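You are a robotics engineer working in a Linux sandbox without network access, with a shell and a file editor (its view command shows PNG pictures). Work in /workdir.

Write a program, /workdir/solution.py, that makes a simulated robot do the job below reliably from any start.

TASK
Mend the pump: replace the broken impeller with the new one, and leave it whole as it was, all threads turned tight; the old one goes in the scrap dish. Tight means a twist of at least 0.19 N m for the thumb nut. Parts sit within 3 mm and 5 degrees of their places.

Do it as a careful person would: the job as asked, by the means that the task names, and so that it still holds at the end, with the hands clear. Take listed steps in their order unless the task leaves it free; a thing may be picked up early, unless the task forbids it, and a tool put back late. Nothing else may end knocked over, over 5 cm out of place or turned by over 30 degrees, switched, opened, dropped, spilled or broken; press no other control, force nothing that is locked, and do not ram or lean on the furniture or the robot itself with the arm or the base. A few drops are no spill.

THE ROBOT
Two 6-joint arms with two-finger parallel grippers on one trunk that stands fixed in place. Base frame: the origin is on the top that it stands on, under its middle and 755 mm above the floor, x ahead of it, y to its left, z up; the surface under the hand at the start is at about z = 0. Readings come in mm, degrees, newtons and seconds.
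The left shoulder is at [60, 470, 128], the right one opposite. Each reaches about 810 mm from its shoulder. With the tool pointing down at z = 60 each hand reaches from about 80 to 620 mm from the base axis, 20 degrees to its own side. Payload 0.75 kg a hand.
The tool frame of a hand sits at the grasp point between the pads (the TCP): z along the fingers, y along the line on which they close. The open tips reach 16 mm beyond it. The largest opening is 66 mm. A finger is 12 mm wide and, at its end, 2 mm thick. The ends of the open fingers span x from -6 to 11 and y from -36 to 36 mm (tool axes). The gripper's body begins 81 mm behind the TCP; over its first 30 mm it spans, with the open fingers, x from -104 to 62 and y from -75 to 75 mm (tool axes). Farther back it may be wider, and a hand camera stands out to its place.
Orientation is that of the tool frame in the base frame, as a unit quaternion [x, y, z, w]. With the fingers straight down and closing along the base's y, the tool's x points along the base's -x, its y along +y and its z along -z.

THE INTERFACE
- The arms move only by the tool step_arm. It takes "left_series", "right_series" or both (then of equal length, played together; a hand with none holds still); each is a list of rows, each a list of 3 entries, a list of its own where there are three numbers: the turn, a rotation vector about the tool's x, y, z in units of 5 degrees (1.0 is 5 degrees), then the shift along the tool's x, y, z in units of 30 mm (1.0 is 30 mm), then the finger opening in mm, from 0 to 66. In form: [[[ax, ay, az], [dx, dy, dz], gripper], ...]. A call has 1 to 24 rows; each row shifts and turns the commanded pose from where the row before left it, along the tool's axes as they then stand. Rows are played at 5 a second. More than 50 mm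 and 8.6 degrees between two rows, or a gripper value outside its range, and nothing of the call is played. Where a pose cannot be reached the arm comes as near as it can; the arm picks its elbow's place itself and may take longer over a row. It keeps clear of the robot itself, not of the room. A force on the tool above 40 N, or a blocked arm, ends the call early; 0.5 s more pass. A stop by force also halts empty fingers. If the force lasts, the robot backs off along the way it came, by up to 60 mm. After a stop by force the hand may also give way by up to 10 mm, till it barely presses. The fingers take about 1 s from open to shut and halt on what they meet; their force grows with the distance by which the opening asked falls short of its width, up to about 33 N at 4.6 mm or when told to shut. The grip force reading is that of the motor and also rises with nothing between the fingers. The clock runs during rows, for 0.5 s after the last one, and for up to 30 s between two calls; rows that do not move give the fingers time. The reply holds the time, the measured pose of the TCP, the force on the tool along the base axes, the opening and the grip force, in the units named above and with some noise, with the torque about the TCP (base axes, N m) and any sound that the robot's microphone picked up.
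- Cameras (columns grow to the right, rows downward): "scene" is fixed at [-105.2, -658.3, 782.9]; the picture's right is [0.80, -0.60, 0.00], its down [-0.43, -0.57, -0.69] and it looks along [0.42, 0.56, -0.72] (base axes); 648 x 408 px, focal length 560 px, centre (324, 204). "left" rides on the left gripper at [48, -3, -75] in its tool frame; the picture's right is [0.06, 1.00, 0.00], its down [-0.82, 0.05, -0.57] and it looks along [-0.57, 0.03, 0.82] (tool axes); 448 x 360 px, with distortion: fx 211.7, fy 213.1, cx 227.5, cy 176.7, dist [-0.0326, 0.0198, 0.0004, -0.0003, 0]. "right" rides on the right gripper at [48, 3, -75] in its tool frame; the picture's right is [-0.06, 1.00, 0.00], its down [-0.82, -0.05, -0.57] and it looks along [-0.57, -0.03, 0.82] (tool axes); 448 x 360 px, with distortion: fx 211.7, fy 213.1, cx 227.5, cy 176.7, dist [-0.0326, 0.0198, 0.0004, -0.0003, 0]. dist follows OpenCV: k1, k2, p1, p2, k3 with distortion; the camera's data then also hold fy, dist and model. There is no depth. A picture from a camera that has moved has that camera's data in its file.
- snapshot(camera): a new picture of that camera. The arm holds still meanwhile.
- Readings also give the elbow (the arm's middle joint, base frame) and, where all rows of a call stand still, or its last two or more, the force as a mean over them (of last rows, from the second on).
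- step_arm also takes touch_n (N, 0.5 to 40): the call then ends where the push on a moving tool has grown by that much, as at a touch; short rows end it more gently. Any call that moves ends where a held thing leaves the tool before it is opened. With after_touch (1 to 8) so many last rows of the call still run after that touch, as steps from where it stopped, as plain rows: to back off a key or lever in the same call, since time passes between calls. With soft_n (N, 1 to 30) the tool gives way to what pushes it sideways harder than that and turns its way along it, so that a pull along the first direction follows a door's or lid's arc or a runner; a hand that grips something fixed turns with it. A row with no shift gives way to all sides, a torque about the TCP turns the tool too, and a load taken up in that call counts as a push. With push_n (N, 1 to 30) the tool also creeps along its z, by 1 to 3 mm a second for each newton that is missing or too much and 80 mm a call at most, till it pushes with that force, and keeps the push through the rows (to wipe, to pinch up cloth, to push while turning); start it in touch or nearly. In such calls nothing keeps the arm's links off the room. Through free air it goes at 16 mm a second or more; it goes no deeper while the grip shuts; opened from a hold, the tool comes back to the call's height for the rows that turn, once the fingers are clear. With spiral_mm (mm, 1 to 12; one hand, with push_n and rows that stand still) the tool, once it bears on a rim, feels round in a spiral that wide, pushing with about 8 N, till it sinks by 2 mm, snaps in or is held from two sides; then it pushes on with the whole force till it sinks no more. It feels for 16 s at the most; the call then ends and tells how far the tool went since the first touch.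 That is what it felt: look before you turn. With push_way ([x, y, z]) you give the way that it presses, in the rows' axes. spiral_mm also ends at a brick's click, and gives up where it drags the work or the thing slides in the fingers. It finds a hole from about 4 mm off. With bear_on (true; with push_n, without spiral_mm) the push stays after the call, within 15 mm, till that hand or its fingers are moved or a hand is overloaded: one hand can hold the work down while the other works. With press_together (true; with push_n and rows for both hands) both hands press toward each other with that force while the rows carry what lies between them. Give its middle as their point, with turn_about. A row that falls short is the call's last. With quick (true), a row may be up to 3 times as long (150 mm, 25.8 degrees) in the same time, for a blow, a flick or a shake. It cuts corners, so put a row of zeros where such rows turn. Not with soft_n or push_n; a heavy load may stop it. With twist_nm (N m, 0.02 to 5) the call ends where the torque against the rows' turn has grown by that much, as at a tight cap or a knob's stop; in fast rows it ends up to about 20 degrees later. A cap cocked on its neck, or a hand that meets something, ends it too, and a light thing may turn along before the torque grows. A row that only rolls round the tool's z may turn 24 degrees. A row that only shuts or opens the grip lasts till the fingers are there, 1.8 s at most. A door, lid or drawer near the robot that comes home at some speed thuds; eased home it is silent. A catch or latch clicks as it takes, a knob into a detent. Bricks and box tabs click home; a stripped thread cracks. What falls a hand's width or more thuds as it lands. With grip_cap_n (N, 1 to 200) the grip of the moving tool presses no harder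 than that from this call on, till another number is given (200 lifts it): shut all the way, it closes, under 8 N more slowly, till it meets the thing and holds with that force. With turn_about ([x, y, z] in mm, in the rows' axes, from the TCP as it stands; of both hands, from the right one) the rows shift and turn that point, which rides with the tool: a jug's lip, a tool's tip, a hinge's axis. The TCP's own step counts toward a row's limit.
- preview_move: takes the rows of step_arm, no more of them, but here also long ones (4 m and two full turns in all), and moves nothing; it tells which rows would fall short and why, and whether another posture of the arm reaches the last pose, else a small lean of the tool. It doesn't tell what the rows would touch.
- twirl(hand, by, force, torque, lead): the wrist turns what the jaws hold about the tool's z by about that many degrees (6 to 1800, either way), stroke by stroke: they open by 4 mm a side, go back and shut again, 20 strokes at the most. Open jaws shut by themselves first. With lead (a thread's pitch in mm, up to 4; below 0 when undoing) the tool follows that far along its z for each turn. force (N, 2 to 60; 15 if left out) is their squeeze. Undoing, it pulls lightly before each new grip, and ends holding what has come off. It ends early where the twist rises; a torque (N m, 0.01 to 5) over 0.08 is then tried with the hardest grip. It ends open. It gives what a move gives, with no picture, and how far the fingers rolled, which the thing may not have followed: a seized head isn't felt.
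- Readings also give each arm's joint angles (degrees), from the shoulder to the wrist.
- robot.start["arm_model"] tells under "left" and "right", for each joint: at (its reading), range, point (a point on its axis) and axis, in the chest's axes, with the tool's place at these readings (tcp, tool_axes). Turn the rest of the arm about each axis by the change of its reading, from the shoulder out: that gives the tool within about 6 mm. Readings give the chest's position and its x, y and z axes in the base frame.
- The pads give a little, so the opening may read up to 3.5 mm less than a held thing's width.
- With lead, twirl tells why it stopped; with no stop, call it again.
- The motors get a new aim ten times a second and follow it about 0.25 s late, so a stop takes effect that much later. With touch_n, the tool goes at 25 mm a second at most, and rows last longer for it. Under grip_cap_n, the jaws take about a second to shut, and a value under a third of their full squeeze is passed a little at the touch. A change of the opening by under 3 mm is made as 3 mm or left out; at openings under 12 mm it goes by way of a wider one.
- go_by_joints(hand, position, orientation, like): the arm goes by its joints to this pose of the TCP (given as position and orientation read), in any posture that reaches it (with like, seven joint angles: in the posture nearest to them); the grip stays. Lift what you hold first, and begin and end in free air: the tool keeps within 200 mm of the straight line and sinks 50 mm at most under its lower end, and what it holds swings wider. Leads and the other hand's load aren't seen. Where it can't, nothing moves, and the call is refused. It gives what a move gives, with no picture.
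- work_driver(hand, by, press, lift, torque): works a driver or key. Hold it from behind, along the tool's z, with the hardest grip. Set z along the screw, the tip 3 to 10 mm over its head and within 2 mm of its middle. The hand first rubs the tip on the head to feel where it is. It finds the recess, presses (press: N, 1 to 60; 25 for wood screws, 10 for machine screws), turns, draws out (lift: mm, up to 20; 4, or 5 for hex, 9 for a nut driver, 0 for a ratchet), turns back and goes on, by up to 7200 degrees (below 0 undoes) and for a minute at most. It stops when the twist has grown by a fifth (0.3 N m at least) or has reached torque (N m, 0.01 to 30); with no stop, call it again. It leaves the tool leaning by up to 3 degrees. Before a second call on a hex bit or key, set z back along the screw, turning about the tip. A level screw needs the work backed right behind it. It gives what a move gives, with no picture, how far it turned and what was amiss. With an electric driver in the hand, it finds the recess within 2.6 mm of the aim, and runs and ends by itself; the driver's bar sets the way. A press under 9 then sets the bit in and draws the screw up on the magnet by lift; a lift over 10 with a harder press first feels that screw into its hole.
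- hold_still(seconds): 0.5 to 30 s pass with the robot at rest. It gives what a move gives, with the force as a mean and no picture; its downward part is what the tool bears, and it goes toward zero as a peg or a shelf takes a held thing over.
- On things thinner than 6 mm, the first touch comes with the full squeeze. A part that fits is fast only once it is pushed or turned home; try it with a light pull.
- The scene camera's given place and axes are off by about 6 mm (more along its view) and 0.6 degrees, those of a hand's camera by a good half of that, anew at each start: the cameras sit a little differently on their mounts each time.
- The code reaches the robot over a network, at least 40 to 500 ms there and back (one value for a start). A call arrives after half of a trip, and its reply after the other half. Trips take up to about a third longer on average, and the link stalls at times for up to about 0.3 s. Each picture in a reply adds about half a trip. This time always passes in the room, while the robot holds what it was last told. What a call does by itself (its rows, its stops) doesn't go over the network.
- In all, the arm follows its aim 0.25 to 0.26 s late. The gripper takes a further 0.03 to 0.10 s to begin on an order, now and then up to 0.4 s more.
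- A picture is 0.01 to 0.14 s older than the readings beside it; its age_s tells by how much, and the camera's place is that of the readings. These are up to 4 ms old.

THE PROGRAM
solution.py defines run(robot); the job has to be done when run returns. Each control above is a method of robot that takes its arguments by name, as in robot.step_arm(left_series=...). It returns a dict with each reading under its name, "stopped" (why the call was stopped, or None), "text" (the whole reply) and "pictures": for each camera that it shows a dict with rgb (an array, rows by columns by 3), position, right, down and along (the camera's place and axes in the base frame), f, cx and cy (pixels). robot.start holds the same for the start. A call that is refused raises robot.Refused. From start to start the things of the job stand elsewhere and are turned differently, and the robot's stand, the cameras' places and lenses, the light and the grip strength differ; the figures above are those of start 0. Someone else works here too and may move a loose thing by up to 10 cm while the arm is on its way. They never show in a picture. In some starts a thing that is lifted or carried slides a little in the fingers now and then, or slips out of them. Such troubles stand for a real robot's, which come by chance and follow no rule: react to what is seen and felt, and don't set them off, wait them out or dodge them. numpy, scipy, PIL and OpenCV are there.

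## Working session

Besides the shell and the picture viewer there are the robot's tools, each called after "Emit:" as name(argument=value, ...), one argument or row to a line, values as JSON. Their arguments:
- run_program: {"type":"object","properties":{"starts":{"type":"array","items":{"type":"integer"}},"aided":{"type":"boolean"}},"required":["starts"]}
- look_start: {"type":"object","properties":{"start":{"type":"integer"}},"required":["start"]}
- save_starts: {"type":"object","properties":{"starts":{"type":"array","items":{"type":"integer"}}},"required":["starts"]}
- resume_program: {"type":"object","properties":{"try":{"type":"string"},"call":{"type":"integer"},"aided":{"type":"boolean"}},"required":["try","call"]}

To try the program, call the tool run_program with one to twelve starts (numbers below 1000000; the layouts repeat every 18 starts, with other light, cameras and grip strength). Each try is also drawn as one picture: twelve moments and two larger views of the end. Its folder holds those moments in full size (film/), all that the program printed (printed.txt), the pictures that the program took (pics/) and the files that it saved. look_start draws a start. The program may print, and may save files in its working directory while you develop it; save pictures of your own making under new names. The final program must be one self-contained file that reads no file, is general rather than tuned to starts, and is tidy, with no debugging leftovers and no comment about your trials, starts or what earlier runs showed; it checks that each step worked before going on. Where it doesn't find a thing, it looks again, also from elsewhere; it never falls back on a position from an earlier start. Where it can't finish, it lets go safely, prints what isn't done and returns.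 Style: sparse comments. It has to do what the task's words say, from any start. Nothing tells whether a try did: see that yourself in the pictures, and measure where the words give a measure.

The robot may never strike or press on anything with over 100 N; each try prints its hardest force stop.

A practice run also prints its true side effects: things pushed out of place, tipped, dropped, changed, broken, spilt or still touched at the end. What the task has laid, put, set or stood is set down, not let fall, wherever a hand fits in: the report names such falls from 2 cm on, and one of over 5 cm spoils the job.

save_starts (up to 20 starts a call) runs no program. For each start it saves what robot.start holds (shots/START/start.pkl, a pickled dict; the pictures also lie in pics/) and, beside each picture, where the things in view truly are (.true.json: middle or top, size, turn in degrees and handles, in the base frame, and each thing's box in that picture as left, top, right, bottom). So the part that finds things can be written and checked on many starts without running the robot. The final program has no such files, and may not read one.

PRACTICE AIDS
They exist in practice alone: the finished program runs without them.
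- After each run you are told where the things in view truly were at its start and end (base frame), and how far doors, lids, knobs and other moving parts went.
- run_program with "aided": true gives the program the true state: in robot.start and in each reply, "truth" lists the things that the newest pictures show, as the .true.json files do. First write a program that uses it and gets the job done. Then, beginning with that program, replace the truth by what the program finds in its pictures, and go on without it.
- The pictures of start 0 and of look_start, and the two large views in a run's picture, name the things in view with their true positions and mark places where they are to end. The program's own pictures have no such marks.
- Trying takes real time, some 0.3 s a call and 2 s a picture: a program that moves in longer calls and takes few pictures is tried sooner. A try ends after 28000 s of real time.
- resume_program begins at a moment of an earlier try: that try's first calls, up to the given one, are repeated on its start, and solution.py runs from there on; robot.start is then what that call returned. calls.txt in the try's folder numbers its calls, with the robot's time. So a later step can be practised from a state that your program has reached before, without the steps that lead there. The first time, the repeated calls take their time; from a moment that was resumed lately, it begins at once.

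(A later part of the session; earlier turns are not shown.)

```bash
cd /workdir/dev; cat src/f_job.py
```

```text
RESTING, SURVEY_Z, PUMP_VIEW_Z = (280.0, 260.0), 220.0, 165.0
STROKE, BACK, THREAD, TIGHT, LEAN = 170.0, 315.0, 6.0, 0.28, 50.0
UPRIGHT, STEREO, LOOSE = (4, 4, 1, 0.2, 0.2, 4), (4, 4, 4, 0.2, 0.2, 4), (15, 15, 15, 4, 4, 5)
LEANS, ALOFT = (-50, -40, -30, -15, 0, 15, 28, 38), 180.0
NEARBY = np.mgrid[-11:12, -11:12, -2:9].reshape(3, -1).T
OFFSETS = [np.zeros(3)] + [polar(1.2, angle) for angle in (0, 180, 60, 240, 120, 300)] + [np.zeros(3)]


def best(fits, least):
    return max((fit for fit in fits if fit.score > 0.5 and fit.count > least), key=lambda fit: fit.count, default=None)


def distance(A, B):
    return np.linalg.norm(A[:2, 3] - B[:2, 3])


def flat(T):
    return frame(T[:3, 3] * [1, 1, 0], rz(bearing(T[:2, 0])))


def aloft(T, load=None):
    return shifted(T, UP * max(ALOFT + 50 * (load is HOUSING) - T[2, 3], 0))


def laying(part, held):
    """The most upright rest that a load can be brought to, how nearly, and the lean that does it."""
    ways = [(rest, abs(tilt(hand_pose(UP, 0, lean) @ held) - rest), lean) for rest in part.rests for lean in range(LEANS[0], LEANS[-1] + 1, 2)]
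    return min(ways, key=lambda way: (way[1] > (25 if way[0] else part.steady), way))


def roomiest(room, near):
    """The cell nearest to a pose among those that have room, or the most of it."""
    if room.max() < -20:
        raise Trouble("there is no room to put a part down")
    return CELLS[np.unravel_index((20 * np.minimum(room, 0) - cells_from(near)).argmax(), room.shape)]


class Job:
    def __init__(self, robot):
        self.right, self.left = Hand(robot, "right"), Hand(robot, "left")
        self.pump, self.dish = None, None
        self.fitted = [OLD, CAP, HOUSING, *NUTS]
        self.lying, self.laid, self.holding = {}, np.zeros(3), False

    def steps(self):
        return ([("find the pump", self.prepare_right), ("find the new impeller", self.prepare_left)]
                + [("take a thumb nut off", partial(self.remove_nut, nut)) for nut in NUTS]
                + [("take the housing off", self.remove_housing), ("take the shaft cap off", self.remove_cap),
                   ("put the broken impeller in the scrap dish", self.scrap_impeller),
                   ("bring the new impeller within reach", self.relay_impeller),
                   ("fit the new impeller", self.fit_impeller), ("fit the shaft cap", self.fit_cap),
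                   ("fit the housing", self.fit_housing)]
                + [("turn a thumb nut tight", partial(self.fit_nut, nut)) for nut in NUTS] + [("check the work", self.check_all)])

    # Getting about

    def obstacles(self):
        """Places, radii and heights of what stands on the table."""
        things = [(pose[:2, 3], part.radius, pose[2, 3] + part.height) for part, pose in self.lying.items()]
        things += [(hand.shoulder[:2], 115, 115) for hand in (self.right, self.left)]
        if self.pump is not None:
            things.append((self.pump[:2, 3], 70, PUMP_TOP if HOUSING in self.fitted else STUD_TOP))
        return things

    def pump_without(self, part):
        return pump_solids([other for other in self.fitted if other is not part])

    def known_solids(self, but):
        solids = placed(pump_solids(self.fitted), self.pump) + ([] if self.dish is None else placed(DISH, self.dish))
        return solids + [solid.moved(pose) for part, pose in self.lying.items() if part is not but for solid in part.solids]

    def relief(self, hand, but, place):
        """The heights on the map's cells; outside the strip that the work lies in, they are taken to rise steeply."""
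        x, tray, eye = CELLS[..., 0], hand.floor[TRAY], UP * 1e5
        outside = np.maximum(x - max(hand.far_edge, place[0] + but.radius), min(140, place[0] - 25) - x)
        depth = cast(placed(self.known_solids(but), frame(-eye)), CELLS.reshape(-1, 3) - eye)[0].reshape(x.shape)
        return np.max([np.clip(1.4 * outside, 0, 200), 16 * (np.abs(tray) < 8), eye[2] * (1 - depth)], 0)

    def look_around(self, hand, point, headings, relief, back=0.0):
        """Takes pictures from over or short of a point, as much higher as the turning hand needs."""
        hand.opening, views = 66, []
        for heading in headings:
            T = self.toward(hand, point - polar(back, heading), heading)
            lift = max(clash(T @ frame(R=rz(angle)), 66, relief + 12) for angle in range(0, 360, 20))
            self.travel(hand, self.toward(hand, T[:3, 3] + UP * lift, heading))
            views.append(hand.look())
        return views

    def travel(self, hand, T):
        """Goes to pose T, as low as the things on the way allow."""
        below = max(18.0, hand.held[2, 3] if hand.load else 0.0)
        beside = max(45.0, hand.load.radius if hand.load else 0.0) + 25

        def over(line):
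            z = np.full(len(line), 45 + below)
            for place, radius, top in self.obstacles():
                near = np.linalg.norm(line[:, :2] - place, axis=1) < radius + beside
                z[near] = np.maximum(z[near], top + below + 16)
            z[[0, -1]] = np.maximum(z, line[:, 2])[[0, -1]]
            for i, j in combinations(range(len(z)), 2):
                z[i:j + 1] = np.maximum(z[i:j + 1], np.linspace(z[i], z[j], j - i + 1))
            return z

        far = distance(T, hand.pose) > 100
        if hand.adrift:
            hand.reset()
        if hand.move(T, over=over) or np.abs(gap(T, hand.pose)).max() > 20:
            hand.adrift = True
            raise Trouble(f"the {hand.side} arm was stopped on its way")
        hand.adrift = far

    def around(self, hand, radius, swing, z, turn=0.0):
        """A pose at this reach and bearing from the shoulder, the bearing counted toward the other arm."""
        swing *= 1 if hand is self.right else -1
        return hand_pose(hand.shoulder * [1, 1, 0] + polar(radius, swing) + UP * z, swing + turn)

    def rest(self, hand):
        hand.opening = 66
        self.travel(hand, self.around(hand, RESTING[0], 0, RESTING[1]))

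    def toward(self, hand, point, heading):
        """The pose over a point, drawn in or out as far as the arm's reach needs."""
        heading = hand.swing(point) + np.clip(wrap(heading - hand.swing(point)), -STROKE + 2, STROKE - 2)
        for back in np.arange(0, 300, 10) * np.sign(distance(frame(point), frame(hand.shoulder)) - 250):
            T = hand_pose(point - polar(back, hand.swing(point)), heading)
            if hand.reaches(T):
                return T
        raise Trouble("a place is out of reach")

    # Finding things

    def survey(self, hand, places):
        views = []
        for place in places:
            self.travel(hand, self.around(hand, *place))
            views.append(hand.look())
        return views

    def match_pump(self, hand, view, guess, radius, turn, spread):
        """Fits the pump near a guess; a radius of 0 leaves out the search."""
        poses = [pose for score, pose in search([view], pump_marks(self.fitted), guess, radius, turn) if score > 0.4] if radius else [guess]
        return best((Fit([view], pump_solids(self.fitted), pose, spread, hand.load_solids(), reaches=(10, 7, 5, 3, 2, 2))
                     for pose in poses), 70)

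    def match_impeller(self, view, guess, radius):
        """Fits the new impeller near a guess, turned as nearly like it as its vanes allow."""
        fits = []
        for score, pose in search([view], NEW.marks, guess, radius, count=4):
            if score > 0.4:
                disc = Fit([view], NEW.solids[:3], pose, LOOSE, backdrop=view.backdrop(NEW, pose))
                fits.append(Fit([view], NEW.solids, align_vanes(view, disc.pose), LOOSE, backdrop=view.backdrop(NEW, pose), reaches=(5, 3, 2, 2)))
        fit = best(fits, 12)
        if fit:
            turn = bearing(guess[:2, 0]) - bearing(fit.pose[:2, 0])
            fit = Fit([view], NEW.solids, fit.pose @ frame(R=rz(turn - wrap(turn, 90))), LOOSE, backdrop=TRAY, reaches=(3, 2))
        return fit

    def calibrate(self, hand, views, pose, level, match, centre, stations):
        """Sights a thing from many sides, and starts anew if it is moved meanwhile."""
        hand.opening, hand.sightings = 66, []
        for offset, turn in stations * 3:
            swing = hand.swing(pose[:3, 3])
            self.travel(hand, self.toward(hand, pose[:3, 3] * [1, 1, 0] + rz(swing) @ offset, swing + turn))
            view = hand.look()
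            views = views + [view]
            fit = match(view, pose, 40) or match(view, pose, 160)
            if fit is None:
                note(hand, "not sighted")  #D
                continue
            note(hand, "sighted", round(fit.count), round(fit.score, 2), gap(fit.pose @ frame(centre), pose @ frame(centre)))  #D
            if distance(fit.pose, pose) > (30 if len(hand.sightings) < 3 else 12):
                hand.sightings = []
            hand.sight(view, fit, centre)
            pose = hand.calibrate(fit.pose, level)
            if len(hand.sightings) >= len(stations):
                note(hand, "free", hand.errors, np.abs(hand.residual).max(), pose[:3, 3])  #D
                hand.fit_mount(views)
                pose = hand.calibrate(pose, level)
                note(hand, "calibrated", hand.errors, gap(hand.mount, hand.stated_mount), np.abs(hand.residual).max(), pose[:3, 3])  #D
                hand.map_floor(views, pose)
                return pose
        raise Trouble("nothing could be sighted to measure the arm by")

    def seek(self, hand, views, match, name):
        """Looks for a thing in the views at hand, then from other places."""
        for places in ([], [(400, 25, 200), (400, 50, 200), (400, 70, 200)], [(250, 60, 200, 40), (480, 55, 200, 120), (330, 40, 200, -70)]):
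            views = self.survey(hand, places) or views
            fit = best(filter(None, (match(view, frame(view.on_level([224, 110], 0))) for view in views)), 0)
            if fit:
                return fit.pose
        raise Trouble(f"the {name} can't be found")

    def prepare_right(self):
        hand = self.right
        if self.left.position[1] < 250:
            self.rest(self.left)
        views = self.survey(hand, [(200, -15, SURVEY_Z), (330, -15, SURVEY_Z), (200, 35, SURVEY_Z), (330, 25, SURVEY_Z), (340, 55, SURVEY_Z)])
        pose = self.seek(hand, views[-2:], lambda view, guess: self.match_pump(hand, view, guess, 300, 180, LOOSE), "pump")
        self.pump = self.calibrate(
            hand, views, pose, 0.0, lambda view, guess, radius: self.match_pump(hand, view, guess, radius, 10 if radius < 100 else 180, LOOSE),
            (0, 0, 80), [((-20, 0, 220), 0), ((0, 0, 180), -70), ((-30, 0, 170), -150), ((0, -60, 170), -60), ((20, 0, 170), 0),
                         ((-40, 0, 165), 0), ((0, 60, 170), 60), ((0, 0, 180), 80), ((-50, 0, 170), 150), ((10, 0, 165), 165)])
        self.dish = self.find_dish(views)

    def prepare_left(self):
        hand = self.left
        self.rest(self.right)
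        views = self.survey(hand, [(300, 0, SURVEY_Z), (300, 25, SURVEY_Z), (420, 72, SURVEY_Z), (370, 52, SURVEY_Z)])
        pose = self.seek(hand, views[-2:], lambda view, guess: self.match_impeller(view, shifted(guess, UP * TRAY_Z), 300), NEW.name)
        self.lying[NEW] = self.calibrate(
            hand, views, pose, TRAY_Z, self.match_impeller, (0, 0, 10),
            [((0, 0, 150), 0), ((0, 0, 90), -90), ((0, 0, 70), -160), ((0, -50, 90), -30), ((20, 0, 65), 0),
             ((0, 60, 90), 20), ((0, 0, 70), 90), ((0, 0, 130), 160)])
        self.rest(hand)

    def find_dish(self, views):
        """The pose of the largest red patch, with x along its length."""
        red = largest_patch(ndimage.binary_opening(np.any([view.plan(RED, CELLS, 20) > 0.5 for view in views], 0), iterations=2))
        if red.sum() < 200:
            return None
        middle, (length, breadth), yaw = cv2.minAreaRect(CELLS[red][:, :2].astype(np.float32))
        return frame((*middle, 0), rz(yaw + 90 * (breadth > length)))

    def in_dish(self, pose):
        return self.dish is not None and distance(pose, self.dish) < 70

    def room(self, hand, part):
        """How much room each cell ahead of the shoulder leaves to the pump, the dish, the other parts and the bare table's edge."""
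        size, reach = max(part.radius, 25), cells_from(frame(hand.shoulder))
        room = [hand.floor[TABLE] - 25 - size, cells_from(self.pump) - 195, reach - 235, 345 - reach, CELLS[..., 0] - 240]
        room += [cells_from(pose) - (62 if HOUSING not in (part, other) else 125) for other, pose in self.lying.items() if other is not part]
        if self.dish is not None:
            room.append(cells_from(self.dish) - 110 - size)
        return np.min(room, 0)

    def free_place(self, part):
        return roomiest(self.room(self.right, part), self.pump)

    def tray_place(self):
        room = np.minimum(self.left.floor[TRAY] - 47, cells_from(self.pump) - 150)
        return roomiest(room, frame(self.right.shoulder)) + UP * TRAY_Z

    def view_pump(self, heading, aside=0.0):
        """Looks at the pump from above, and at the load with it."""
        hand = self.right
        z = PUMP_VIEW_Z + (30 if hand.load is HOUSING else 0)
        for attempt in range(6):
            point = self.pump[:3, 3] * [1, 1, 0] + rz(heading) @ (-15, aside, z + 15 * (attempt // 2))
            self.travel(hand, self.toward(hand, point, heading + 40 * (attempt // 2)))
            view = hand.look()
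            fit = self.match_pump(hand, view, flat(self.pump), 0, 0, UPRIGHT)
            if fit is None or fit.score < 0.65:
                fit = best(filter(None, [fit, self.match_pump(hand, view, flat(self.pump), 150, 40, UPRIGHT)]), 0)
            if fit is None and HOUSING in self.fitted:
                fit = best([Fit([view], MOTOR, flat(self.pump), UPRIGHT, placed(HOUSING.solids, self.seat(HOUSING)))], 70)
            if fit:
                note(hand, "pump", round(fit.count), round(fit.score, 2), gap(fit.pose @ frame(UP * 90), self.pump @ frame(UP * 90)))  #D
                moved, self.pump = distance(fit.pose, self.pump), fit.pose
                if moved < 25:
                    if hand.load:
                        hand.check_load(view, placed(pump_solids(self.fitted), self.pump))
                    return view
        raise Trouble("the pump can't be found")

    def seat(self, part):
        return frame(apply(self.pump, part.seat[:3, 3]), rz(bearing(self.pump[:2, 0])))

    def height_over_seat(self, view, part):
        """How high a part on its pin is above its seat, or None if it isn't there."""
        others = placed([solid for solid in self.pump_without(part) if solid.colour != RED], self.pump)
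        solids = [solid for solid in part.solids if solid.round or part is HOUSING]
        fit = best((Fit([view], solids, shifted(self.seat(part), UP * z), (0.05, 0.05, 5, 0.1, 0.1, 0.1), others, reaches=(4, 3, 2, 2))
                    for z in (0, 6)), 8)
        note(self.right, "over seat", part.name, *((round(fit.count), fit.score, gap(fit.pose, self.seat(part))[2]) if fit else ()))  #D
< truncated lines 275-519 >
...ift_off(self, part, by, pace):
        """Draws the gripped part off the pump, and sees that the pump stays down."""
        hand, start = self.right, self.right.pose
        if not self.parting(by, pace) > 0.5 * by:
            hand.move(start, pace)
            raise Trouble(f"the {part.name} doesn't come off")
        self.fitted.remove(part)

    # Taking apart

    def follow_pump(self, nut, height):
        """Sees from where the hand is how far the turning has dragged the pump."""
        hand, turning = self.right, placed(nut.solids, shifted(self.seat(nut), UP * height))
        fit = Fit([hand.look()], self.pump_without(nut), flat(self.pump), UPRIGHT, turning, reaches=(10, 7, 5, 3, 2, 2))
        note(hand, "follow", round(fit.count), fit.score, gap(fit.pose @ nut.seat, self.pump @ nut.seat)[:3], gap(hand.pose, fit.pose @ nut.seat)[:3])  #D
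        if best([fit], 70):
            self.pump = fit.pose

    def regrip(self, nut, back, height):
        """Lets the nut go, turns the wrist back by a whole number of flats and grips it again."""
        hand = self.right
        hand.release(34)
        self.follow_pump(nut, height)
        hand.roll(hand.q[5] + back)
        pose = shifted(self.seat(nut), UP * height)
        hand.settle(hand.grip_pose(nut, pose, hand.heading), 1.0, 2.0, 4)
        if not hand.take_flats(nut, pose):
            raise Trouble("the thumb nut couldn't be gripped again")

    def grasp_fitted(self, part, heading):
        """Grips a part where it sits on the pump; returns how high above its seat that is."""
        hand = self.right
        hand.opening = 66
        height = self.inspect(part, heading)
        pose = shifted(self.seat(part), UP * (height if part in NUTS else 0.0))
        if part is OLD:
            pose = align_vanes(hand.look(), pose)
        self.grasp(hand, part, pose, heading if part is CAP else self.grip_heading(hand, part, pose, heading))
        return height

    def unscrews(self):
        """Tries a small turn: a nut that only rests on the end of its thread won't take it."""
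        hand = self.right
        hand.roll(hand.q[5] - 5)
        turns = hand.twist > -0.3
        note(hand, "probe", hand.twist)  #D
        hand.relax()
        return turns

    def remove_nut(self, nut):
        hand = self.right
        if nut in self.fitted:
            height = self.grasp_fitted(nut, hand.swing(self.seat(nut)[:3, 3]) - 10)
            height = max(height - 1.5, 0.0)
            while height < THREAD - 1.5 or self.unscrews():
                height += (hand.q[5] + STROKE) / 360
                hand.roll(-STROKE)
                if height > THREAD + 0.3:
                    break
                self.regrip(nut, BACK, height)
            self.lift_off(nut, 15, 3)
        self.park(nut)

    def remove_housing(self):
        if HOUSING in self.fitted:
            self.grasp_fitted(HOUSING, self.grip_heading(self.right, HOUSING, self.pump))
            self.lift_off(HOUSING, 25, 4)
            self.right.rise(35, pace=4)
        self.park(HOUSING)

    def leaning(self, pump, side, back):
        """The left tool's pose with its tips on the flange, or that far back from there."""
        R = rot(polar(LEAN, side + 90)) @ rz(side) @ DOWN
        return frame(apply(pump, UP * FLANGE_Z) + polar(39, side) + UP * 5 - R[:, 2] * (16 + back), R)

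    def holding_side(self, pump):
        hand = self.left
        for turn in (-25, 25, -32, 32, -40, 40, -15, 15, -50, 50):
            side = hand.swing(pump[:3, 3]) + 180 + turn
            clear = min(abs(wrap(bearing(pump[:2, 0]) + angle - side)) for angle in STUD_ANGLES) > 30
            if clear and hand.reaches(*(self.leaning(pump, side, back) for back in (-10, 150))):
                return side
        raise Trouble("the pump is out of the left hand's reach")

    def hold_pump(self):
        """Presses the flange down with the left fingertips; returns the side they come from."""
        hand, pump = self.left, self.pump
        hand.opening = 66
        for back, radius in ((170, 120), (110, 40)):
            side = self.holding_side(pump)
            self.travel(hand, shifted(self.leaning(pump, side, back), UP * 30))
            fit = self.match_pump(hand, hand.look(), pump, radius, 10, (10, 10, 10, 2, 2, 5))
            if fit is None:
                raise Trouble("the left hand doesn't see the pump")
            note(hand, "pump", round(fit.count), round(fit.score, 2), gap(fit.pose, pump), side)  #D
            pump = fit.pose
        hand.grip(0)
        self.holding = True
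        hand.move(shifted(self.leaning(pump, side, 70), UP * 15), pace=15)
        T = self.leaning(pump, side, 0)
        hand.move(shifted(T, UP * 12), pace=8)
        hand.settle(shifted(T, UP * 12), 2.0, 4.0)
        if abs(hand.sink(T)) > 10:
            raise Trouble("the left hand missed the flange")
        hand.move(shifted(hand.pose, -UP * 16), pace=3)
        note(hand, "pressed", gap(hand.pose, T))  #D
        return side

    def free_pump(self):
        hand = self.left
        hand.relax()
        hand.rise(15, pace=5)
        hand.move(shifted(hand.pose, UP * 40 - 110 * hand.pose[:3, 2]), pace=15)
        self.holding = False
        self.rest(hand)

    def remove_cap(self):
        if CAP in self.fitted:
            self.grasp_fitted(CAP, self.hold_pump() + 180)
            self.lift_off(CAP, 35, 2)
            self.right.rise(30)
            self.free_pump()
        self.park(CAP)

    def view_dish(self):
        hand = self.right
        hand.opening = 0 if hand.load else 66
        for _ in range(6):
            if self.dish is None:
                self.dish = self.find_dish(self.survey(hand, [(230, 10, SURVEY_Z), (230, 55, SURVEY_Z), (350, 20, SURVEY_Z)]))
                continue
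            point, views = self.dish[:3, 3] + UP * 190, []
            for turn in (-90, 90)[::1 if hand.q[5] > 0 else -1]:
                self.travel(hand, self.toward(hand, point, hand.swing(point) + turn))
                views.append(hand.look())
            before, self.dish = self.dish, self.find_dish(views)
            note(hand, "dish", self.dish is not None and gap(self.dish, before)[:2])  #D
            if self.dish is not None and distance(self.dish, before) < 25:
                return self.dish[:3, 3]
        raise Trouble("the scrap dish can't be found")

    def check_scrap(self):
        self.view_dish()
        return distance(self.locate(self.right, OLD), self.dish) < 35

    def scrap_impeller(self):
        hand, place = self.right, self.view_dish()
        if OLD in self.fitted:
            self.grasp_fitted(OLD, hand.swing(self.pump[:3, 3]))
            self.lift_off(OLD, 35, 4)
        self.fetch(hand, OLD)
        self.set_down(hand, place + UP * DISH_Z, hand.swing(place))
        if not self.check_scrap():
            raise Trouble("the broken impeller isn't in the dish")

    # Putting together

    def relay_impeller(self):
        """The left hand moves the new impeller to the tray's corner that the right one reaches."""
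        hand = self.left
        place = self.tray_place()
        note(hand, "relay", place)  #D
        self.rest(self.right)
        self.fetch(hand, NEW)
        self.set_down(hand, place, self.right.swing(place) + 180)
        self.rest(hand)

    def engage(self, part, mouth, heading, went_on):
        """Lowers a part onto its pin, which its foot meets at the mouth's height, till it goes on."""
        hand = self.right
        if part in self.fitted:
            self.grasp_fitted(part, heading)
            self.lift_off(part, 25, 4)
            hand.rise(35, pace=4)
        self.fetch(hand, part)
        for offset in OFFSETS:
            self.view_pump(heading, 75 if part is HOUSING else 0)
            if part in NUTS and (abs(hand.held[0, 3]) > 3 or abs(hand.held[2, 3] - part.grip[1]) > 5 or tilt(frame(R=DOWN) @ hand.held) > 5):
                break
            if part.period >= 90:
                turn = bearing(self.pump[:2, 0]) - bearing((DOWN @ hand.held[:3, :3])[:2, 0])
                heading += wrap(turn - heading, part.period)
            T = self.pose_for(hand, self.seat(part)[:3, 3] + UP * (mouth - part.seat[2, 3]) + rz(heading) @ offset, heading)
            self.travel(hand, shifted(T, UP * 15))
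            above = hand.actual(hand.nodded(hand.joints_for(T), -4.0))
            hand.move(above, pace=3)
            hand.settle(above, 0.45)
            hand.dip(T[2, 3] - (4.5 if part in NUTS else 7.5))
            note(hand, "dipped", part.name, offset[:2], gap(hand.pose, T)[:5])  #D
            if went_on(T[2, 3]):
                self.fitted.append(part)
                return
            hand.rise(12, pace=3)
        self.park(part)
        raise Trouble(f"the {part.name} doesn't go on")

    def slid_on(self, level):
        hand = self.right
        if hand.position[2] > level - 3:
            hand.push(8, spiral_mm=3)
            note(hand, "spiral", hand.position[2] - level, words(hand))  #D
        return hand.position[2] < level - 3

    def threaded(self, level):
        """Gives a nut its first turn, and tries it with a light pull."""
        hand = self.right
        hand.roll(STROKE, twist_nm=0.2)
        start = hand.pose
        hand.relax()
        caught = self.parting(6, 2) < 2.5
        note(hand, "started", start[2, 3] - level, caught)  #D
        if caught:
            hand.dip(start[2, 3])
        else:
            hand.roll(-STROKE)
        return caught

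    def let_go_on_pump(self, opening):
        hand = self.right
        hand.release(opening)
        hand.rise(40)
        hand.opening = 66

    def is_home(self, part, within):
        """Whether a part is down on its seat; in doubt, a look from the other side cancels the parallax."""
        heading = self.right.heading
        height = self.inspect(part, heading)
        return height < within or height + self.inspect(part, heading + 180) < 2 * within

    def slide_home(self, part, mouth, heading, opening):
        hand = self.right
        self.engage(part, mouth, heading, self.slid_on)
        hand.sink(self.pose_for(hand, self.seat(part)[:3, 3], hand.heading))
        self.let_go_on_pump(opening)
        if not self.is_home(part, 2.8):
            raise Trouble(f"the {part.name} isn't down on its seat")

    def square_heading(self):
        swing = self.right.swing(self.pump[:3, 3])
        return swing + wrap(bearing(self.pump[:2, 0]) - swing, 180)

    def fit_impeller(self):
        self.slide_home(NEW, SHAFT_TOP, self.square_heading(), 48)

    def fit_cap(self):
        hand = self.right
        if CAP not in self.fitted:
            hand.snapped = False
            self.engage(CAP, SHAFT_TOP, self.square_heading(), self.slid_on)
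            for force in (10, 16, 22):
                if not hand.snapped:
                    hand.push(force)
                note(hand, "pushed", force, gap(hand.pose @ hand.held, self.seat(CAP))[:3], hand.snapped)  #D
            self.let_go_on_pump(CAP.opening)
            if self.is_home(CAP, 1.5) and hand.snapped:
                return
        self.press_cap()

    def press_cap(self):
        """Presses the cap home with the shut fingertips."""
        hand = self.right
        hand.opening = 66
        top = self.inspect(CAP, self.square_heading()) + CAP.height
        T = hand_pose(self.seat(CAP)[:3, 3] + polar(3.5, hand.heading) + UP * (top + 17), hand.heading)
        hand.grip(0)
        self.travel(hand, shifted(T, UP * 12))
        hand.settle(shifted(T, UP * 6), 1.0, 3.0)
        hand.sink(T)
        hand.push(28)
        self.let_go_on_pump(0)
        if not self.is_home(CAP, 1.5):
            raise Trouble("the shaft cap isn't home")

    def fit_housing(self):
        self.slide_home(HOUSING, STUD_TOP - 2, self.grip_heading(self.right, HOUSING, self.pump), HOUSING.opening)

    def fit_nut(self, nut):
        hand = self.right
        if nut not in self.fitted:
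            self.engage(nut, STUD_TOP, hand.swing(self.seat(nut)[:3, 3]) + STROKE - 3, self.threaded)
            hand.release(34)
            hand.rise(40)
        hand.opening = 66
        heading = hand.heading + BACK * (hand.q[5] > 140)
        height = self.inspect(nut, heading)
        self.grasp(hand, nut, shifted(self.seat(nut), UP * height), heading)
        idle = []
        for _ in range(9):
            turn = (STROKE - hand.q[5]) / 360
            if hand.roll(STROKE, 23.5 if height - turn > 0.7 else 8.0, twist_nm=0.1):
                break
            idle.append(hand.twist)
            height = max(height - turn, 0.0)
            self.regrip(nut, -BACK, height)
        note(hand, "down", height, hand.q[5], np.array(idle))  #D
        tight = self.tighten(nut, np.clip(np.median(idle or [0.05]), 0.02, 0.2) + TIGHT)
        self.let_go_on_pump(34)
        if not (tight and self.is_home(nut, 1.4)):
            raise Trouble("the thumb nut isn't tight")

    def tighten(self, nut, goal):
        """Turns on in small steps till the wrist's twist is at the goal twice running, or stays just short of it."""
        hand = self.right
        if hand.q[5] > 110:
            self.regrip(nut, -90, 0.0)
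        twists = np.zeros(1)
        while len(twists) < 24 and twists[-2:].min() < goal and (twists > goal - 0.05).sum() < 5:
            hand.roll(hand.aim[5] + (2.5 if twists[-1] < goal - 0.05 else 1.0))
            twists = np.append(twists, hand.twist)
        note(hand, "twists", goal, twists[1:])  #D
        return (twists > goal - 0.05).sum() > 1

    # Ending

    def check_all(self):
        hand = self.right
        hand.opening = 66
        for nut in NUTS:
            if nut not in self.fitted or not self.is_home(nut, 1.6):
                self.fit_nut(nut)
        if OLD not in self.lying or not self.check_scrap():
            self.scrap_impeller()

    def recover(self):
        """Brings the hands into free air, and notes where a lost part was last."""
        for hand in (self.right, self.left):
            if hand.lost and hand.lost not in self.fitted and distance(hand.pose, self.seat(hand.lost)) < 8:
                self.fitted.append(hand.lost)
            elif hand.lost and hand.lost not in self.fitted:
                self.lying[hand.lost] = flat(hand.pose @ hand.held)
                note(hand, "LOST", hand.position, things(hand, scene=True))  #D
            hand.lost = None
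            if hand is self.left and self.holding:
                self.free_pump()
            elif hand.position[2] < PUMP_VIEW_Z - 10:
                hand.relax()
                if hand.load is None or hand.load in self.fitted:
                    hand.release(np.clip(hand.width + 8, 34, 66))
                hand.rise(45, pace=5)

    def withdraw(self):
        for hand in (self.right, self.left):
            if hand.load:
                self.lay(hand)
            self.rest(hand)
```

```bash
cd /workdir/dev; sed -n 272,522p src/f_job.py
```

```text
        fit = best((Fit([view], solids, shifted(self.seat(part), UP * z), (0.05, 0.05, 5, 0.1, 0.1, 0.1), others, reaches=(4, 3, 2, 2))
                    for z in (0, 6)), 8)
        note(self.right, "over seat", part.name, *((round(fit.count), fit.score, gap(fit.pose, self.seat(part))[2]) if fit else ()))  #D
        return fit and fit.pose[2, 3] - self.seat(part)[2, 3]

    def inspect(self, part, heading):
        """Measures how high a fitted part is above its seat; one that is gone is taken to lie nearby."""
        for turn in (0, 60, -120):
            aside = (rz(-heading - turn) @ self.pump[:3, :3] @ part.seat[:3, 3])[1]
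            height = self.height_over_seat(self.view_pump(heading + turn, 0.7 * aside), part)
            if height is not None:
                return height
        self.fitted.remove(part)
        self.lying[part] = frame(self.seat(part)[:3, 3] * [1, 1, 0])
        raise Trouble(f"the {part.name} isn't on the pump")

    # Picking and placing

    def grip_heading(self, hand, part, pose, near=None):
        near = hand.swing(pose[:3, 3]) if near is None else near
        if part is HOUSING:
            return bearing(pose[:2, 0]) + 180 * (abs(wrap(bearing(self.pump[:2, 0]) - hand.swing(self.pump[:3, 3]))) > 150)
        return near + wrap(bearing(pose[:2, 0]) + part.phase - near, part.period) if part.period else near

    def grasp(self, hand, part, pose, heading):
        """Comes down over a part and shuts on it."""
        T = hand.grip_pose(part, pose, heading)
        above = shifted(T, UP * (part.height + 24 - part.grip[1]))
        hand.opening = part.opening
        self.travel(hand, shifted(above, UP * 8))
        hand.move(above, pace=5)
        hand.settle(above, 1.5, 4.0)
        hand.move(T, pace=5)
        if hand.position[2] < T[2, 3] + 4:
            hand.settle(T, 0.7 if part in NUTS else 1.0)
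            if (hand.take_flats if part in NUTS else hand.take)(part, pose):
                return
        hand.move(shifted(above, UP * 20), pace=8)
        raise Trouble(f"the {part.name} couldn't be gripped")

    def look_down(self, hand, part, place):
        """Takes pictures to four sides from high over a place."""
        headings = hand.swing(place) + np.array([-135, -45, 45, 135])
        return self.look_around(hand, place * [1, 1, 0] + UP * 200, headings, self.relief(hand, part, place), 30)

    def identify(self, hand, part, guess):
        """Two or more pictures of a small part near a guess, and the pose that they show, if any."""
        place, heading, known = guess[:3, 3], self.grip_heading(hand, part, guess), self.known_solids(part)
        relief, aside = self.relief(hand, part, place), 110 if wrap(heading - hand.swing(place)) < 0 else -110
        views = self.look_around(hand, place + UP * (part.height + 55), (heading + aside, heading), relief)
        views = [view.behind(known, place[2] + 8) for view in views]
        match, near = search(views, part.marks, guess, 30, count=1)[0]
        if match < 0.08:
            return views, None
        places, attitudes = near[:3, 3] + NEARBY, part.attitudes(bearing(guess[:2, 0]))
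        ranked = recognise(views, part, places, attitudes, self.laid)
        note(hand, "recognised", part.name, match, gap(near, guess)[:2], rank(ranked), things(hand, (part.name[-3:],)))  #D
        if part.evidence - 13 < ranked[0][0] < 5 + max(score for score, pose in ranked if not upright(pose)):
            headings = bearing(ranked[0][1][:2, 2]) + np.array([0, 180])
            views += [view.behind(known, place[2] + 8) for view in self.look_around(hand, near[:3, 3] + UP * 50, headings, relief, 50)]
            ranked = recognise(views, part, places, attitudes, self.laid)
            note(hand, "recognised", rank(ranked))  #D
        score, pose = ranked[0]
        return views, pose if score > part.evidence else None

    def examine(self, hand, part, guess):
        """The pose in which a loose part lies near a guess, or None if it isn't there."""
        if part is HOUSING:
            views = self.look_down(hand, part, guess[:3, 3])
            pose = find_housing(views, guess[:3, 3])
            note(hand, "housing", pose is not None and (pose[:3, 3], tilt(pose)))  #D
        else:
            views, pose = self.identify(hand, part, guess)
        if pose is None or tilt(pose) > 5:
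            return pose
        pose = frame(pose[:3, 3], rz(bearing(pose[:2, 0])))
        fit = Fit(views, part.solids, pose, STEREO, backdrop=views[0].backdrop(part, pose), reaches=(5, 3, 2, 2))
        note(hand, "found", part.name, round(fit.count), round(fit.score, 2), gap(fit.pose, pose)[[0, 1, 2, 5]], fit.pose[:3, 3])  #D
        return fit.pose if fit.score > 0.5 else pose

    def sweep(self, hand, part):
        """Where a loose part may be: where it was last, then where its colour shows on the table or on the pump."""
        last, known = self.lying[part], self.known_solids(part)
        levels = (FLANGE_Z, 76, 96, 112, 120) if part.radius < 20 else [FLANGE_Z]
        if upright(last):
            yield last
        for centre in (last[:3, 3] * [1, 1, 0], self.around(hand, 330, 15, 0)[:3, 3]):
            views, found = self.look_down(hand, part, centre), []
            for guess, radius in [(frame(centre), 290)] + [(frame(apply(self.pump, UP * z)), 60) for z in levels]:
                shown = [view.behind(known, guess[2, 3] + (4 if part.colour == WHITE else 8)) for view in views]
                found += search(shown, part.marks, guess, radius, 180.0 if part is HOUSING else 0.0, 12)
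            found = [(match - distance(pose, last) / 1000 - max(pose[0, 3] - hand.far_edge, 0) / 150, pose)
                     for match, pose in found if match > (0.7 if pose[2, 3] > 100 else 0.12) and self.may_lie(hand, part, pose)]
            found.sort(key=lambda entry: -entry[0])
            note(hand, "sweep", *[f"{match:.2f} {pose[:3, 3].round()}" for match, pose in found[:5]])  #D
            for _ in range(5):
                if found:
                    guess = found[0][1]
                    yield guess
                    found = [(match, pose) for match, pose in found if pose[2, 3] != guess[2, 3] or distance(pose, guess) > 0.6 * part.radius]

    def may_lie(self, hand, part, pose):
        taken = any(other is not part and distance(pose, at) < 15 for other, at in self.lying.items())
        return not taken and (hand.on_floor(pose) or self.in_dish(pose) or distance(pose, self.pump) < 110)

    def locate(self, hand, part):
        for guess in self.sweep(hand, part):
            pose = self.examine(hand, part, guess)
            if pose is not None and self.may_lie(hand, part, pose):
                self.lying[part], self.laid = pose, np.zeros(3)
                return pose
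        raise Trouble(f"the {part.name} can't be found")

    def clear_heading(self, hand, part, pose, relief):
        """A heading at which the hand has room to grip a standing part from above, or None."""
        for heading in self.grip_heading(hand, part, pose) + np.array([0, -90, 90, 180]):
            grips = [hand.grip_pose(part, pose, heading + roll) for roll in (range(-100, 101, 20) if part in NUTS else [0])]
            roomy = distance(pose, frame(hand.shoulder)) > 190 and max(clash(T, part.opening, relief) for T in grips) < 4
            if (roomy or part is HOUSING) and hand.reaches(grips[len(grips) // 2]):
                return heading
        return None

    def fetch(self, hand, part):
        """Takes a loose part up; one that has fallen over or is hemmed in is first set upright in the open."""
        for _ in range(8):
            if hand.load is part and upright(frame(R=DOWN) @ hand.held):
                return
            if hand.load:
                self.lay(hand)
            pose = self.locate(hand, part)
            relief = self.relief(hand, part, pose[:3, 3])
            heading = self.clear_heading(hand, part, pose, relief) if tilt(pose) < 5 else None
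            if heading is None:
                self.pinch(hand, part, pose, relief)
                self.lay(hand)
                continue
            self.grasp(hand, part, pose, heading)
            if part in NUTS:
                hand.centre(part)
            del self.lying[part]
            hand.rise(15 if pose[2, 3] < 30 else 60, pace=5)
        raise Trouble(f"the {part.name} can't be set upright")

    def swoop(self, hand, T):
        """Goes to a leaning pose; the hand turns high above everything."""
        self.travel(hand, self.toward(hand, aloft(hand.pose)[:3, 3], hand.heading))
        self.travel(hand, aloft(T, hand.load))
        hand.move(T, pace=15)

    def plan_pinch(self, hand, part, pose, relief):
        """The tool's pose at a part's waist from which the part can be turned the farthest upright."""
        waist = apply(pose, UP * part.waist) + UP * max(8.5 - part.waist_height(pose), 0)
        slanted, plans = 20 < tilt(pose) < 160, []
        for turn, lean in product(range(0, 360, 30 if slanted else 90 if part.period == 90 else 15), LEANS):
            T = pinch_pose(waist, bearing(pose[:2, 2 if slanted else 0]) + turn, lean)
            depth = max(clash(T, part.span, relief), clash(drawn_back(T), 66, relief))
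            if depth < 14 and hand.reaches(T, drawn_back(T), aloft(T, part), aloft(drawn_back(T))):
                rest, miss, _ = laying(part, inv(T) @ pose)
                strain, askew = np.abs(hand.joints_for(T)[3:] - [0, 70, 0]).max(), slanted * abs(wrap(turn, 180))
                plans.append((12 * depth + rest + 2 * askew + miss / 4 + abs(lean) / 20 + strain / 30, T))
        if not plans:
            raise Trouble(f"the {part.name} lies where the hand can't get at it")
        note(hand, "plans", len(plans), min(plan[0] for plan in plans))  #D
        return min(plans, key=lambda plan: plan[0])[1]

    def pinch(self, hand, part, pose, relief):
        T, views = self.plan_pinch(hand, part, pose, relief), []
        note(hand, "pinch", part.name, tilt(pose), T[:3, 3], "axis", T[:3, 2], hand.joints_for(T))  #D
        hand.opening = 66
        self.swoop(hand, drawn_back(T))
        for aside in (-18, 18):
            hand.move(shifted(drawn_back(T), aside * T[:3, 1]), pace=8)
            views.append(hand.look())
        place = apply(pose, UP * part.waist) - UP * part.waist_height(pose)
        score, seen = recognise(views, part, place + 0.7 * (NEARBY - NEARBY.mean(0)), [pose[:3, :3]])[0]
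        note(hand, "seen", score, gap(seen, pose)[:3])  #D
        if score > 8:
            T, pose = seen @ inv(pose) @ T, seen
        hand.opening = part.span
        for back, within in ((25, 2.0), (0, 1.0)):
            hand.move(T @ frame(-UP * back), pace=5)
            hand.settle(T @ frame(-UP * back), within, 1.5 * within)
        note(hand, "at", gap(hand.pose, T))  #D
        if hand.take(part, pose, anyhow=True):
            del self.lying[part]
        hand.rise(20, pace=5)
        hand.move(aloft(hand.pose, part), pace=10)
        if not hand.load:
            raise Trouble(f"the {part.name} couldn't be gripped")

    def lay(self, hand):
        """Sets the load down as upright as the wrist can turn it, where the hand has room to go on turning it."""
        part, plans = hand.load, []
        rest, miss, lean = laying(part, hand.held)
        room, relief = self.room(hand, part), ndimage.grey_dilation(self.relief(hand, part, self.pump[:3, 3]), 5)
        places = [roomiest(room, self.around(hand, 300, swing, 0)) for swing in range(-45, 50, 15)]
        for place, heading in product(places, range(0, 360, 20)):
            T = hand_pose(np.zeros(3), heading, lean)
            T = shifted(T, place + UP * part.waist_height(T @ hand.held) - apply(T @ hand.held, UP * part.waist))
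            poses = [T] + [pinch_pose(place + UP * 9, heading, each) for each in (LEANS[0], LEANS[-1]) if rest]
            poses += [drawn_back(pose) for pose in poses]
            if hand.reaches(*poses, *map(aloft, poses), aloft(T, part), shifted(T, -UP * 9)):
                plans.append((12 * max(clash(pose, 66, relief) for pose in poses) + distance(T, hand.pose) / 30, place, T))
        if not plans:
            raise Trouble("there is no room to put a part down")
        _, place, T = min(plans, key=lambda plan: plan[0])
        note(hand, "lay", part.name, rest, miss, "lean", lean, "heading", bearing(-T[:2, 0]), place, _, len(plans))  #D
        self.swoop(hand, shifted(T, UP * 20))
        hand.sink(T)
        self.lying[part], self.laid = frame(place), (hand.pose @ hand.held)[:3, 2]
        hand.release(part.span)
        hand.move(drawn_back(hand.pose), pace=8)
        hand.move(aloft(hand.pose), pace=15)

    def pose_for(self, hand, position, heading):
        """The tool's pose that has the load upright at this position."""
        turn = bearing((DOWN @ hand.held[:3, :3])[:2, 0])
        return frame(position, rz(heading + turn)) @ inv(hand.held)

    def set_down(self, hand, position, heading):
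        part = hand.load
        self.travel(hand, self.pose_for(hand, position + UP * 45, heading))
        hand.check_load(hand.look(), [])
        height = hand.sink(self.pose_for(hand, position, heading))
        if height > 8:
            hand.rise(45)
            raise Trouble(f"something is in the way of the {part.name}")
        self.lying[part] = frame([*apply(hand.pose, hand.held[:3, 3])[:2], position[2]], rz(bearing((hand.pose @ hand.held)[:2, 0])))
        hand.release(part.opening)
        hand.rise(45)

    def park(self, part):
        self.fetch(self.right, part)
        place = self.free_place(part)
        note(self.right, "park", part.name, place)  #D
        self.set_down(self.right, place, self.right.swing(place) - 20)

    def parting(self, by, pace):
        """Draws the load up; returns how far it has parted from the pump, or NaN if that isn't seen."""
        hand, part, start = self.right, self.right.load, self.right.pose
        hand.rise(by, pace)
        view, carried = hand.look(), hand.pose @ inv(start) @ self.pump
        fit = max((Fit([view], self.pump_without(part), pose, (3, 3, 6, 3, 3, 2), hand.load_solids(), reaches=(10, 7, 5, 3, 2, 2))
                   for pose in (self.pump, carried)), key=lambda fit: fit.count)
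        note(hand, "parted", part.name, round(fit.count), fit.score, (inv(fit.pose @ part.seat) @ carried @ part.seat)[2, 3], tilt(fit.pose))  #D
        return (inv(fit.pose @ part.seat) @ carried @ part.seat)[2, 3] if fit.score > 0.3 else np.nan

    def lift_off(self, part, by, pace):
        """Draws the gripped part off the pump, and sees that the pump stays down."""
        hand, start = self.right, self.right.pose
        if not self.parting(by, pace) > 0.5 * by:
```

```bash
cd /workdir/dev; cat src/a_math.py src/b_arm.py src/g_run.py
```

```text
from contextlib import suppress
from copy import copy
from dataclasses import dataclass
from functools import cache, cached_property, partial
from itertools import combinations, product

import cv2
import numpy as np
from scipy import ndimage
from scipy.optimize import differential_evolution, least_squares
from scipy.spatial.transform import Rotation

UP = np.array([0.0, 0.0, 1.0])
DOWN = np.diag([-1.0, 1.0, -1.0])


def rot(vector):
    return Rotation.from_rotvec(vector, degrees=True).as_matrix()


def rotvec(R):
    return Rotation.from_matrix(R).as_rotvec(degrees=True)


def rz(angle):
    return rot(UP * angle)


def frame(p=(0, 0, 0), R=np.eye(3)):
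    T = np.eye(4)
    T[:3, :3], T[:3, 3] = R, p
    return T


def inv(T):
    return frame(-T[:3, :3].T @ T[:3, 3], T[:3, :3].T)


def apply(T, points):
    return np.asarray(points, float) @ T[:3, :3].T + T[:3, 3]


def shifted(T, by):
    return frame(T[:3, 3] + by, T[:3, :3])


def nudge(x):
    return frame(x[:3], rot(x[3:]))


def gap(A, B):
    """Shift (mm) and turn (degrees), along the outer axes, that lead from pose B to pose A."""
    return np.r_[A[:3, 3] - B[:3, 3], rotvec(A[:3, :3] @ B[:3, :3].T)]


def bearing(v):
    return np.degrees(np.arctan2(v[1], v[0]))


def polar(radius, angle):
    return rz(angle)[:, 0] * radius


def wrap(angle, period=360.0):
    return (angle + period / 2) % period - period / 2


def unit(v):
    return v / (np.linalg.norm(v, axis=-1, keepdims=True) + 1e-9)


def tilt(T):
    return np.degrees(np.arccos(np.clip(T[2, 2], -1, 1)))


def upright(T):
    return tilt(T) < 20


def hand_pose(p, heading, lean=0.0):
    """Fingers down, the wrist leaning toward the heading that the camera looks to."""
    return frame(p, rz(heading) @ rot((0, lean, 0)) @ DOWN)
JOINTS = [0, 1, 3, 4, 5, 6]
SHOULDER = np.eye(6)[1]
RAIL = np.array([[0, -40, -100], [0, 40, -100]])


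class Trouble(Exception):
    pass


class Arm:
    """One arm: its calibrated kinematics, and moves that take up the joints' friction."""

    def __init__(self, robot, side):
        self.robot, self.side = robot, side
        model = robot.start["arm_model"][side]
        self.zero = np.array(model["at"])[JOINTS]
        self.range = np.array(model["range"])[JOINTS]
        chest = frame(robot.start["chest position"], np.array(robot.start["chest axes"]).T)
        self.points = apply(chest, np.array(model["point"])[JOINTS])
        self.axes = unit(np.array(model["axis"])[JOINTS] @ chest[:3, :3].T)
        self.flange = chest @ frame(model["tcp"], rot(rotvec(np.array(model["tool_axes"]).T)))
        self.twists = np.zeros((6, 4, 4))
        for W, axis, point in zip(self.twists, self.axes, self.points):
            W[:3, :3], W[:3, 3] = np.cross(np.eye(3), axis), np.cross(point, axis)
        self.shoulder = self.points[1]
        self.errors, self.snapped = np.zeros(11), False
        self.read(robot.start)
        self.opening, self.aim, self.adrift = 66, self.q + self.sag(self.q), True

    def links(self, q):
        a = np.radians(q - self.zero)[:, None, None]
        steps = np.eye(4) + np.sin(a) * self.twists + (1 - np.cos(a)) * self.twists @ self.twists
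        for k in range(1, 6):
            steps[k] = steps[k - 1] @ steps[k]
        return steps

    def nominal(self, q):
        return self.links(q)[5] @ self.flange

    def jacobian(self, q):
        links = self.links(q)
        axes = np.einsum("kij,kj->ki", links[:, :3, :3], self.axes)
        points = np.einsum("kij,kj->ki", links[:, :3, :3], self.points) + links[:, :3, 3]
        tcp = (links[5] @ self.flange)[:3, 3]
        return np.vstack([np.radians(np.cross(axes, tcp - points)).T, axes.T])

    def actual(self, q, errors=None):
        """The tool's true pose at joint readings q: joint offsets, base shift and droop."""
        e = self.errors if errors is None else errors
        offsets = e[:6].copy()
        offsets[1:3] += e[9:11] * (self.jacobian(q)[2, 1:3] / 6.0)
        return shifted(self.nominal(q + offsets), e[6:9])

    def solve(self, T, q, forward=None):
        """Joint readings near q that give pose T, or None."""
        forward, q = forward or self.actual, q.copy()
        for _ in range(40):
            miss = gap(T, forward(q))
            if np.abs(miss).max() < 0.005:
                return q
            J = self.jacobian(q)
            step = np.linalg.solve(J.T @ J + 1e-4 * np.eye(6), J.T @ miss)
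            q += step * min(1.0, 20.0 / np.abs(step).max())
        return None

    def reach(self, q):
        return np.linalg.norm(apply(self.links(q)[3], self.points[4])[:2] - self.shoulder[:2])

    def sag(self, q):
        """Degrees that the joints give under the arm's weight."""
        return np.array([0.0, self.reach(q) / 310 - 0.3, 0.46, 0.0, 0.0, 0.0])

    def slack(self, q):
        """Degrees that a joint's aim must lead it by to overcome its friction."""
        return np.array([0.16, self.reach(q) / 570 + 0.32, 0.47, 0.2, 0.24, 0.23])

    def command(self, aim):
        return self.nominal(aim - self.sag(aim))

    def swing(self, point):
        return bearing(point[:2] - self.shoulder[:2])

    def joints_for(self, T, margin=0.0):
        side, swing = 1 if self.side == "right" else -1, self.swing(T[:3, 3])
        roll = wrap(swing - bearing(T[:2, 1]) + 90)
        q = self.solve(T, np.array([side * swing, 20.0, 75.0, 0.0, 85.0, side * roll]))
        if q is None:
            return None
        q[5] = wrap(q[5])
        inside = np.all(q > self.range[:, 0] + margin) and np.all(q < self.range[:, 1] - margin)
        clear = np.linalg.norm(apply(T, RAIL) - [*self.shoulder[:2], 60], axis=1).min() > 162 + 3 * margin
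        return q if inside and clear and q[2] > 13 + 2 * margin else None

    def reaches(self, *poses):
        return all(self.joints_for(T, 2.0) is not None for T in poses)

    def read(self, reply):
        value = lambda name: np.array(reply[f"{self.side}_{name}"], float)
        pose = frame(value("position"), Rotation.from_quat(value("orientation")).as_matrix())
        rough = value("joint angles")[JOINTS]
        exact = self.solve(pose, rough, self.nominal)
        self.q = rough if exact is None else exact
        self.force, self.torque = value("contact_force"), value("ft_torque")
        self.width, self.squeeze = float(value("grip_width")), float(value("gripper_force"))
        self.snapped |= "snap" in reply["text"].partition("heard:")[2]
        self.reply = reply

    @property
    def pose(self):
        return self.actual(self.q)

    @property
    def position(self):
        return self.pose[:3, 3]

    @property
    def twist(self):
        return -self.torque @ self.nominal(self.q)[:3, 2]

    @property
    def heading(self):
        return bearing(-self.pose[:2, 0])

    def play(self, aims, **options):
        """Plays joint aims as rows; returns why the call stopped, if it did."""
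        rows = []
        for start, goal in zip([self.aim] + aims, aims):
            step = gap(self.command(goal), self.command(start))
            n = int(max(np.linalg.norm(step[:3]) / 45, np.linalg.norm(step[3:]) / 8.2)) + 1
            poses = [self.command(q) for q in np.linspace(start, goal, n + 1)]
            for before, after in zip(poses, poses[1:]):
                step = gap(inv(before) @ after, np.eye(4))
                rows.append([(step[3:] / 5).round(6).tolist(), (step[:3] / 30).round(6).tolist(), float(self.opening)])
        return self.send(rows, aims[-1], **options)

    def send(self, rows, aim, **options):
        for first in range(0, len(rows), 24):
            self.read(self.robot.step_arm(**{f"{self.side}_series": rows[first:first + 24]}, **options))
            if self.reply["stopped"]:
                self.aim, self.adrift = self.q, True
                note(self, "STOP", self.reply["stopped"][:90])  #D
                return self.reply["stopped"]
        self.aim = aim
        return None

    def path(self, T, pace, turn, over):
        """Joint angles along the line to pose T, raised to the heights that over gives."""
        goal, start = self.joints_for(T), self.position
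        if goal is None:
            raise Trouble("a place is out of reach")
        swing = np.abs(goal - self.q)[3:].max()
        n = int(np.ceil(max(np.linalg.norm(T[:3, 3] - start) / pace, swing / turn, 1)))
        line, rough = np.linspace(start, T[:3, 3], n + 1), np.linspace(self.q, goal, n + 1)
        if over:
            line[:, 2] = over(line)
        steps = [self.solve(frame(p, self.actual(q)[:3, :3]), q) for p, q in zip(line, rough)]
        steps = [q if exact is None else exact for exact, q in zip(steps, rough)]
        rise = [steps[0]] * 3 if line[0, 2] > start[2] + 3 else []
        drop = [steps[-1], goal] if line[-1, 2] > T[2, 3] + 0.1 else []
        return rise + steps[1:] + drop

    def move(self, T, pace=25.0, turn=7.5, rest=1, over=None):
        steps = self.path(T, pace, turn, over)
        way, aims = np.zeros(6), []
        for before, q in zip([self.q] + steps, steps):
            way = np.clip(way + (q - before) / 0.15, -1, 1)
            aims.append(q + way * self.slack(q))
        return self.play(aims + aims[-1:] * rest)

    def rise(self, by, pace=10.0):
        return self.move(shifted(self.pose, UP * by), pace)

    def grip(self, opening):
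        self.opening = opening
        self.play([self.aim])

    def relax(self):
        self.play([self.q])

    def push(self, force, **options):
        if not self.play([self.aim] * 6, push_n=force, **options):
            self.aim, self.adrift = self.nodded(self.q + SHOULDER * self.slack(self.q), force / 2), True

    def settle(self, T, within=0.7, height=1.5, tries=8):
        """Nudges the joints that stick short of pose T, the stiff ones only where it must."""
        scale, extra = np.array([within, within, height, 1.0, 1.0, 1.0]), np.zeros(6)
        for k in range(tries):
            miss = gap(T, self.pose) / scale
            if max(np.hypot(*miss[:2]), *np.abs(miss[2:])) < 1:
                break
            stiff = 0.5 if np.abs(miss[2:5]).max() > 1 else 30.0
            cost = np.diag([3.0, stiff, stiff, 0.7, 0.7, 0.3])
            step = np.linalg.lstsq(np.vstack([self.jacobian(self.q) / scale[:, None], cost]), np.r_[miss, np.zeros(6)])[0]
            way, before = np.clip(step / 0.08, -1, 1), self.q
            extra *= extra * way > 0
            self.play([self.q + 1.1 * step + way * (self.slack(self.q) - 0.09) + extra] * 2)
            stuck = way * (self.q - before) < 0.4 * np.abs(step)
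            extra = np.clip(extra + stuck * way * (0.04 + 0.15 * self.slack(self.q)), -0.6, 0.6)
        self.tally = getattr(self, "tally", []) + [k]  #D
        if k > 5: note(self, "settled", k, gap(T, self.pose))  #D

    def nodded(self, q, down):
        """The joints with the shoulder alone turned so that the tool sinks this far."""
        return q - SHOULDER * down / self.jacobian(q)[2, 1]

    def dip(self, z):
        """Lowers the tool to this height by the shoulder alone, which keeps it from straying sideways."""
        start, down = self.q + SHOULDER * self.slack(self.q), self.position[2] - z
        self.play([self.nodded(start, part) for part in np.linspace(0, down, max(int(down / 1.5), 0) + 2)] + [self.nodded(start, down)])

    def sink(self, T):
        """Lowers the tool to pose T and on till it stalls; returns how high above T that is."""
        if self.position[2] > T[2, 3] + 8:
            self.move(shifted(T, UP * 4), pace=5)
        for depth in (0, 3, 6, 9):
            before = self.position[2]
            self.move(shifted(T, -UP * depth), pace=2)
            if before - self.position[2] < 1.8 and self.position[2] > T[2, 3] - depth + 2:
                break
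        note(self, "sunk", depth, gap(self.pose, T))  #D
        return self.position[2] - T[2, 3]

    def roll(self, angle, step=23.5, **options):
        """Turns the last joint alone, to this reading."""
        n = int(abs(angle - self.aim[5]) / step) + 1
        rows = [[[0, 0, float(angle - self.aim[5]) / n / 5], [0, 0, 0], float(self.opening)]] * n
        return self.send(rows, np.r_[self.aim[:5], angle], **options)

    def reset(self):
        """In free air, commands the present pose outright, so that the command is known again."""
        aim, T = self.q, self.command(self.q)
        self.read(self.robot.go_by_joints(hand=self.side, position=T[:3, 3].tolist(), like=list(self.reply[f"{self.side}_joint angles"]),
                                          orientation=Rotation.from_matrix(T[:3, :3]).as_quat().tolist()))
        self.aim, self.adrift = aim, False


def attempt(job, step, tries):
    """Runs a step till it works; says whether it did."""
    for _ in range(tries):
        try:
            step()
            return True
        except (Trouble, job.right.robot.Refused) as trouble:
            print(f"Trouble: {trouble}")
            note(job.right, "TROUBLE", trouble)  #D
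        with suppress(Trouble, job.right.robot.Refused):
            job.recover()
    return False


def run(robot):
    job = Job(robot)
    left = job.steps()
    while left and attempt(job, left[0][1], 5):
        left.pop(0)
    attempt(job, job.withdraw, 3)
    print("Not done: " + "; ".join(name for name, _ in left) if left else "The pump is mended.")
```

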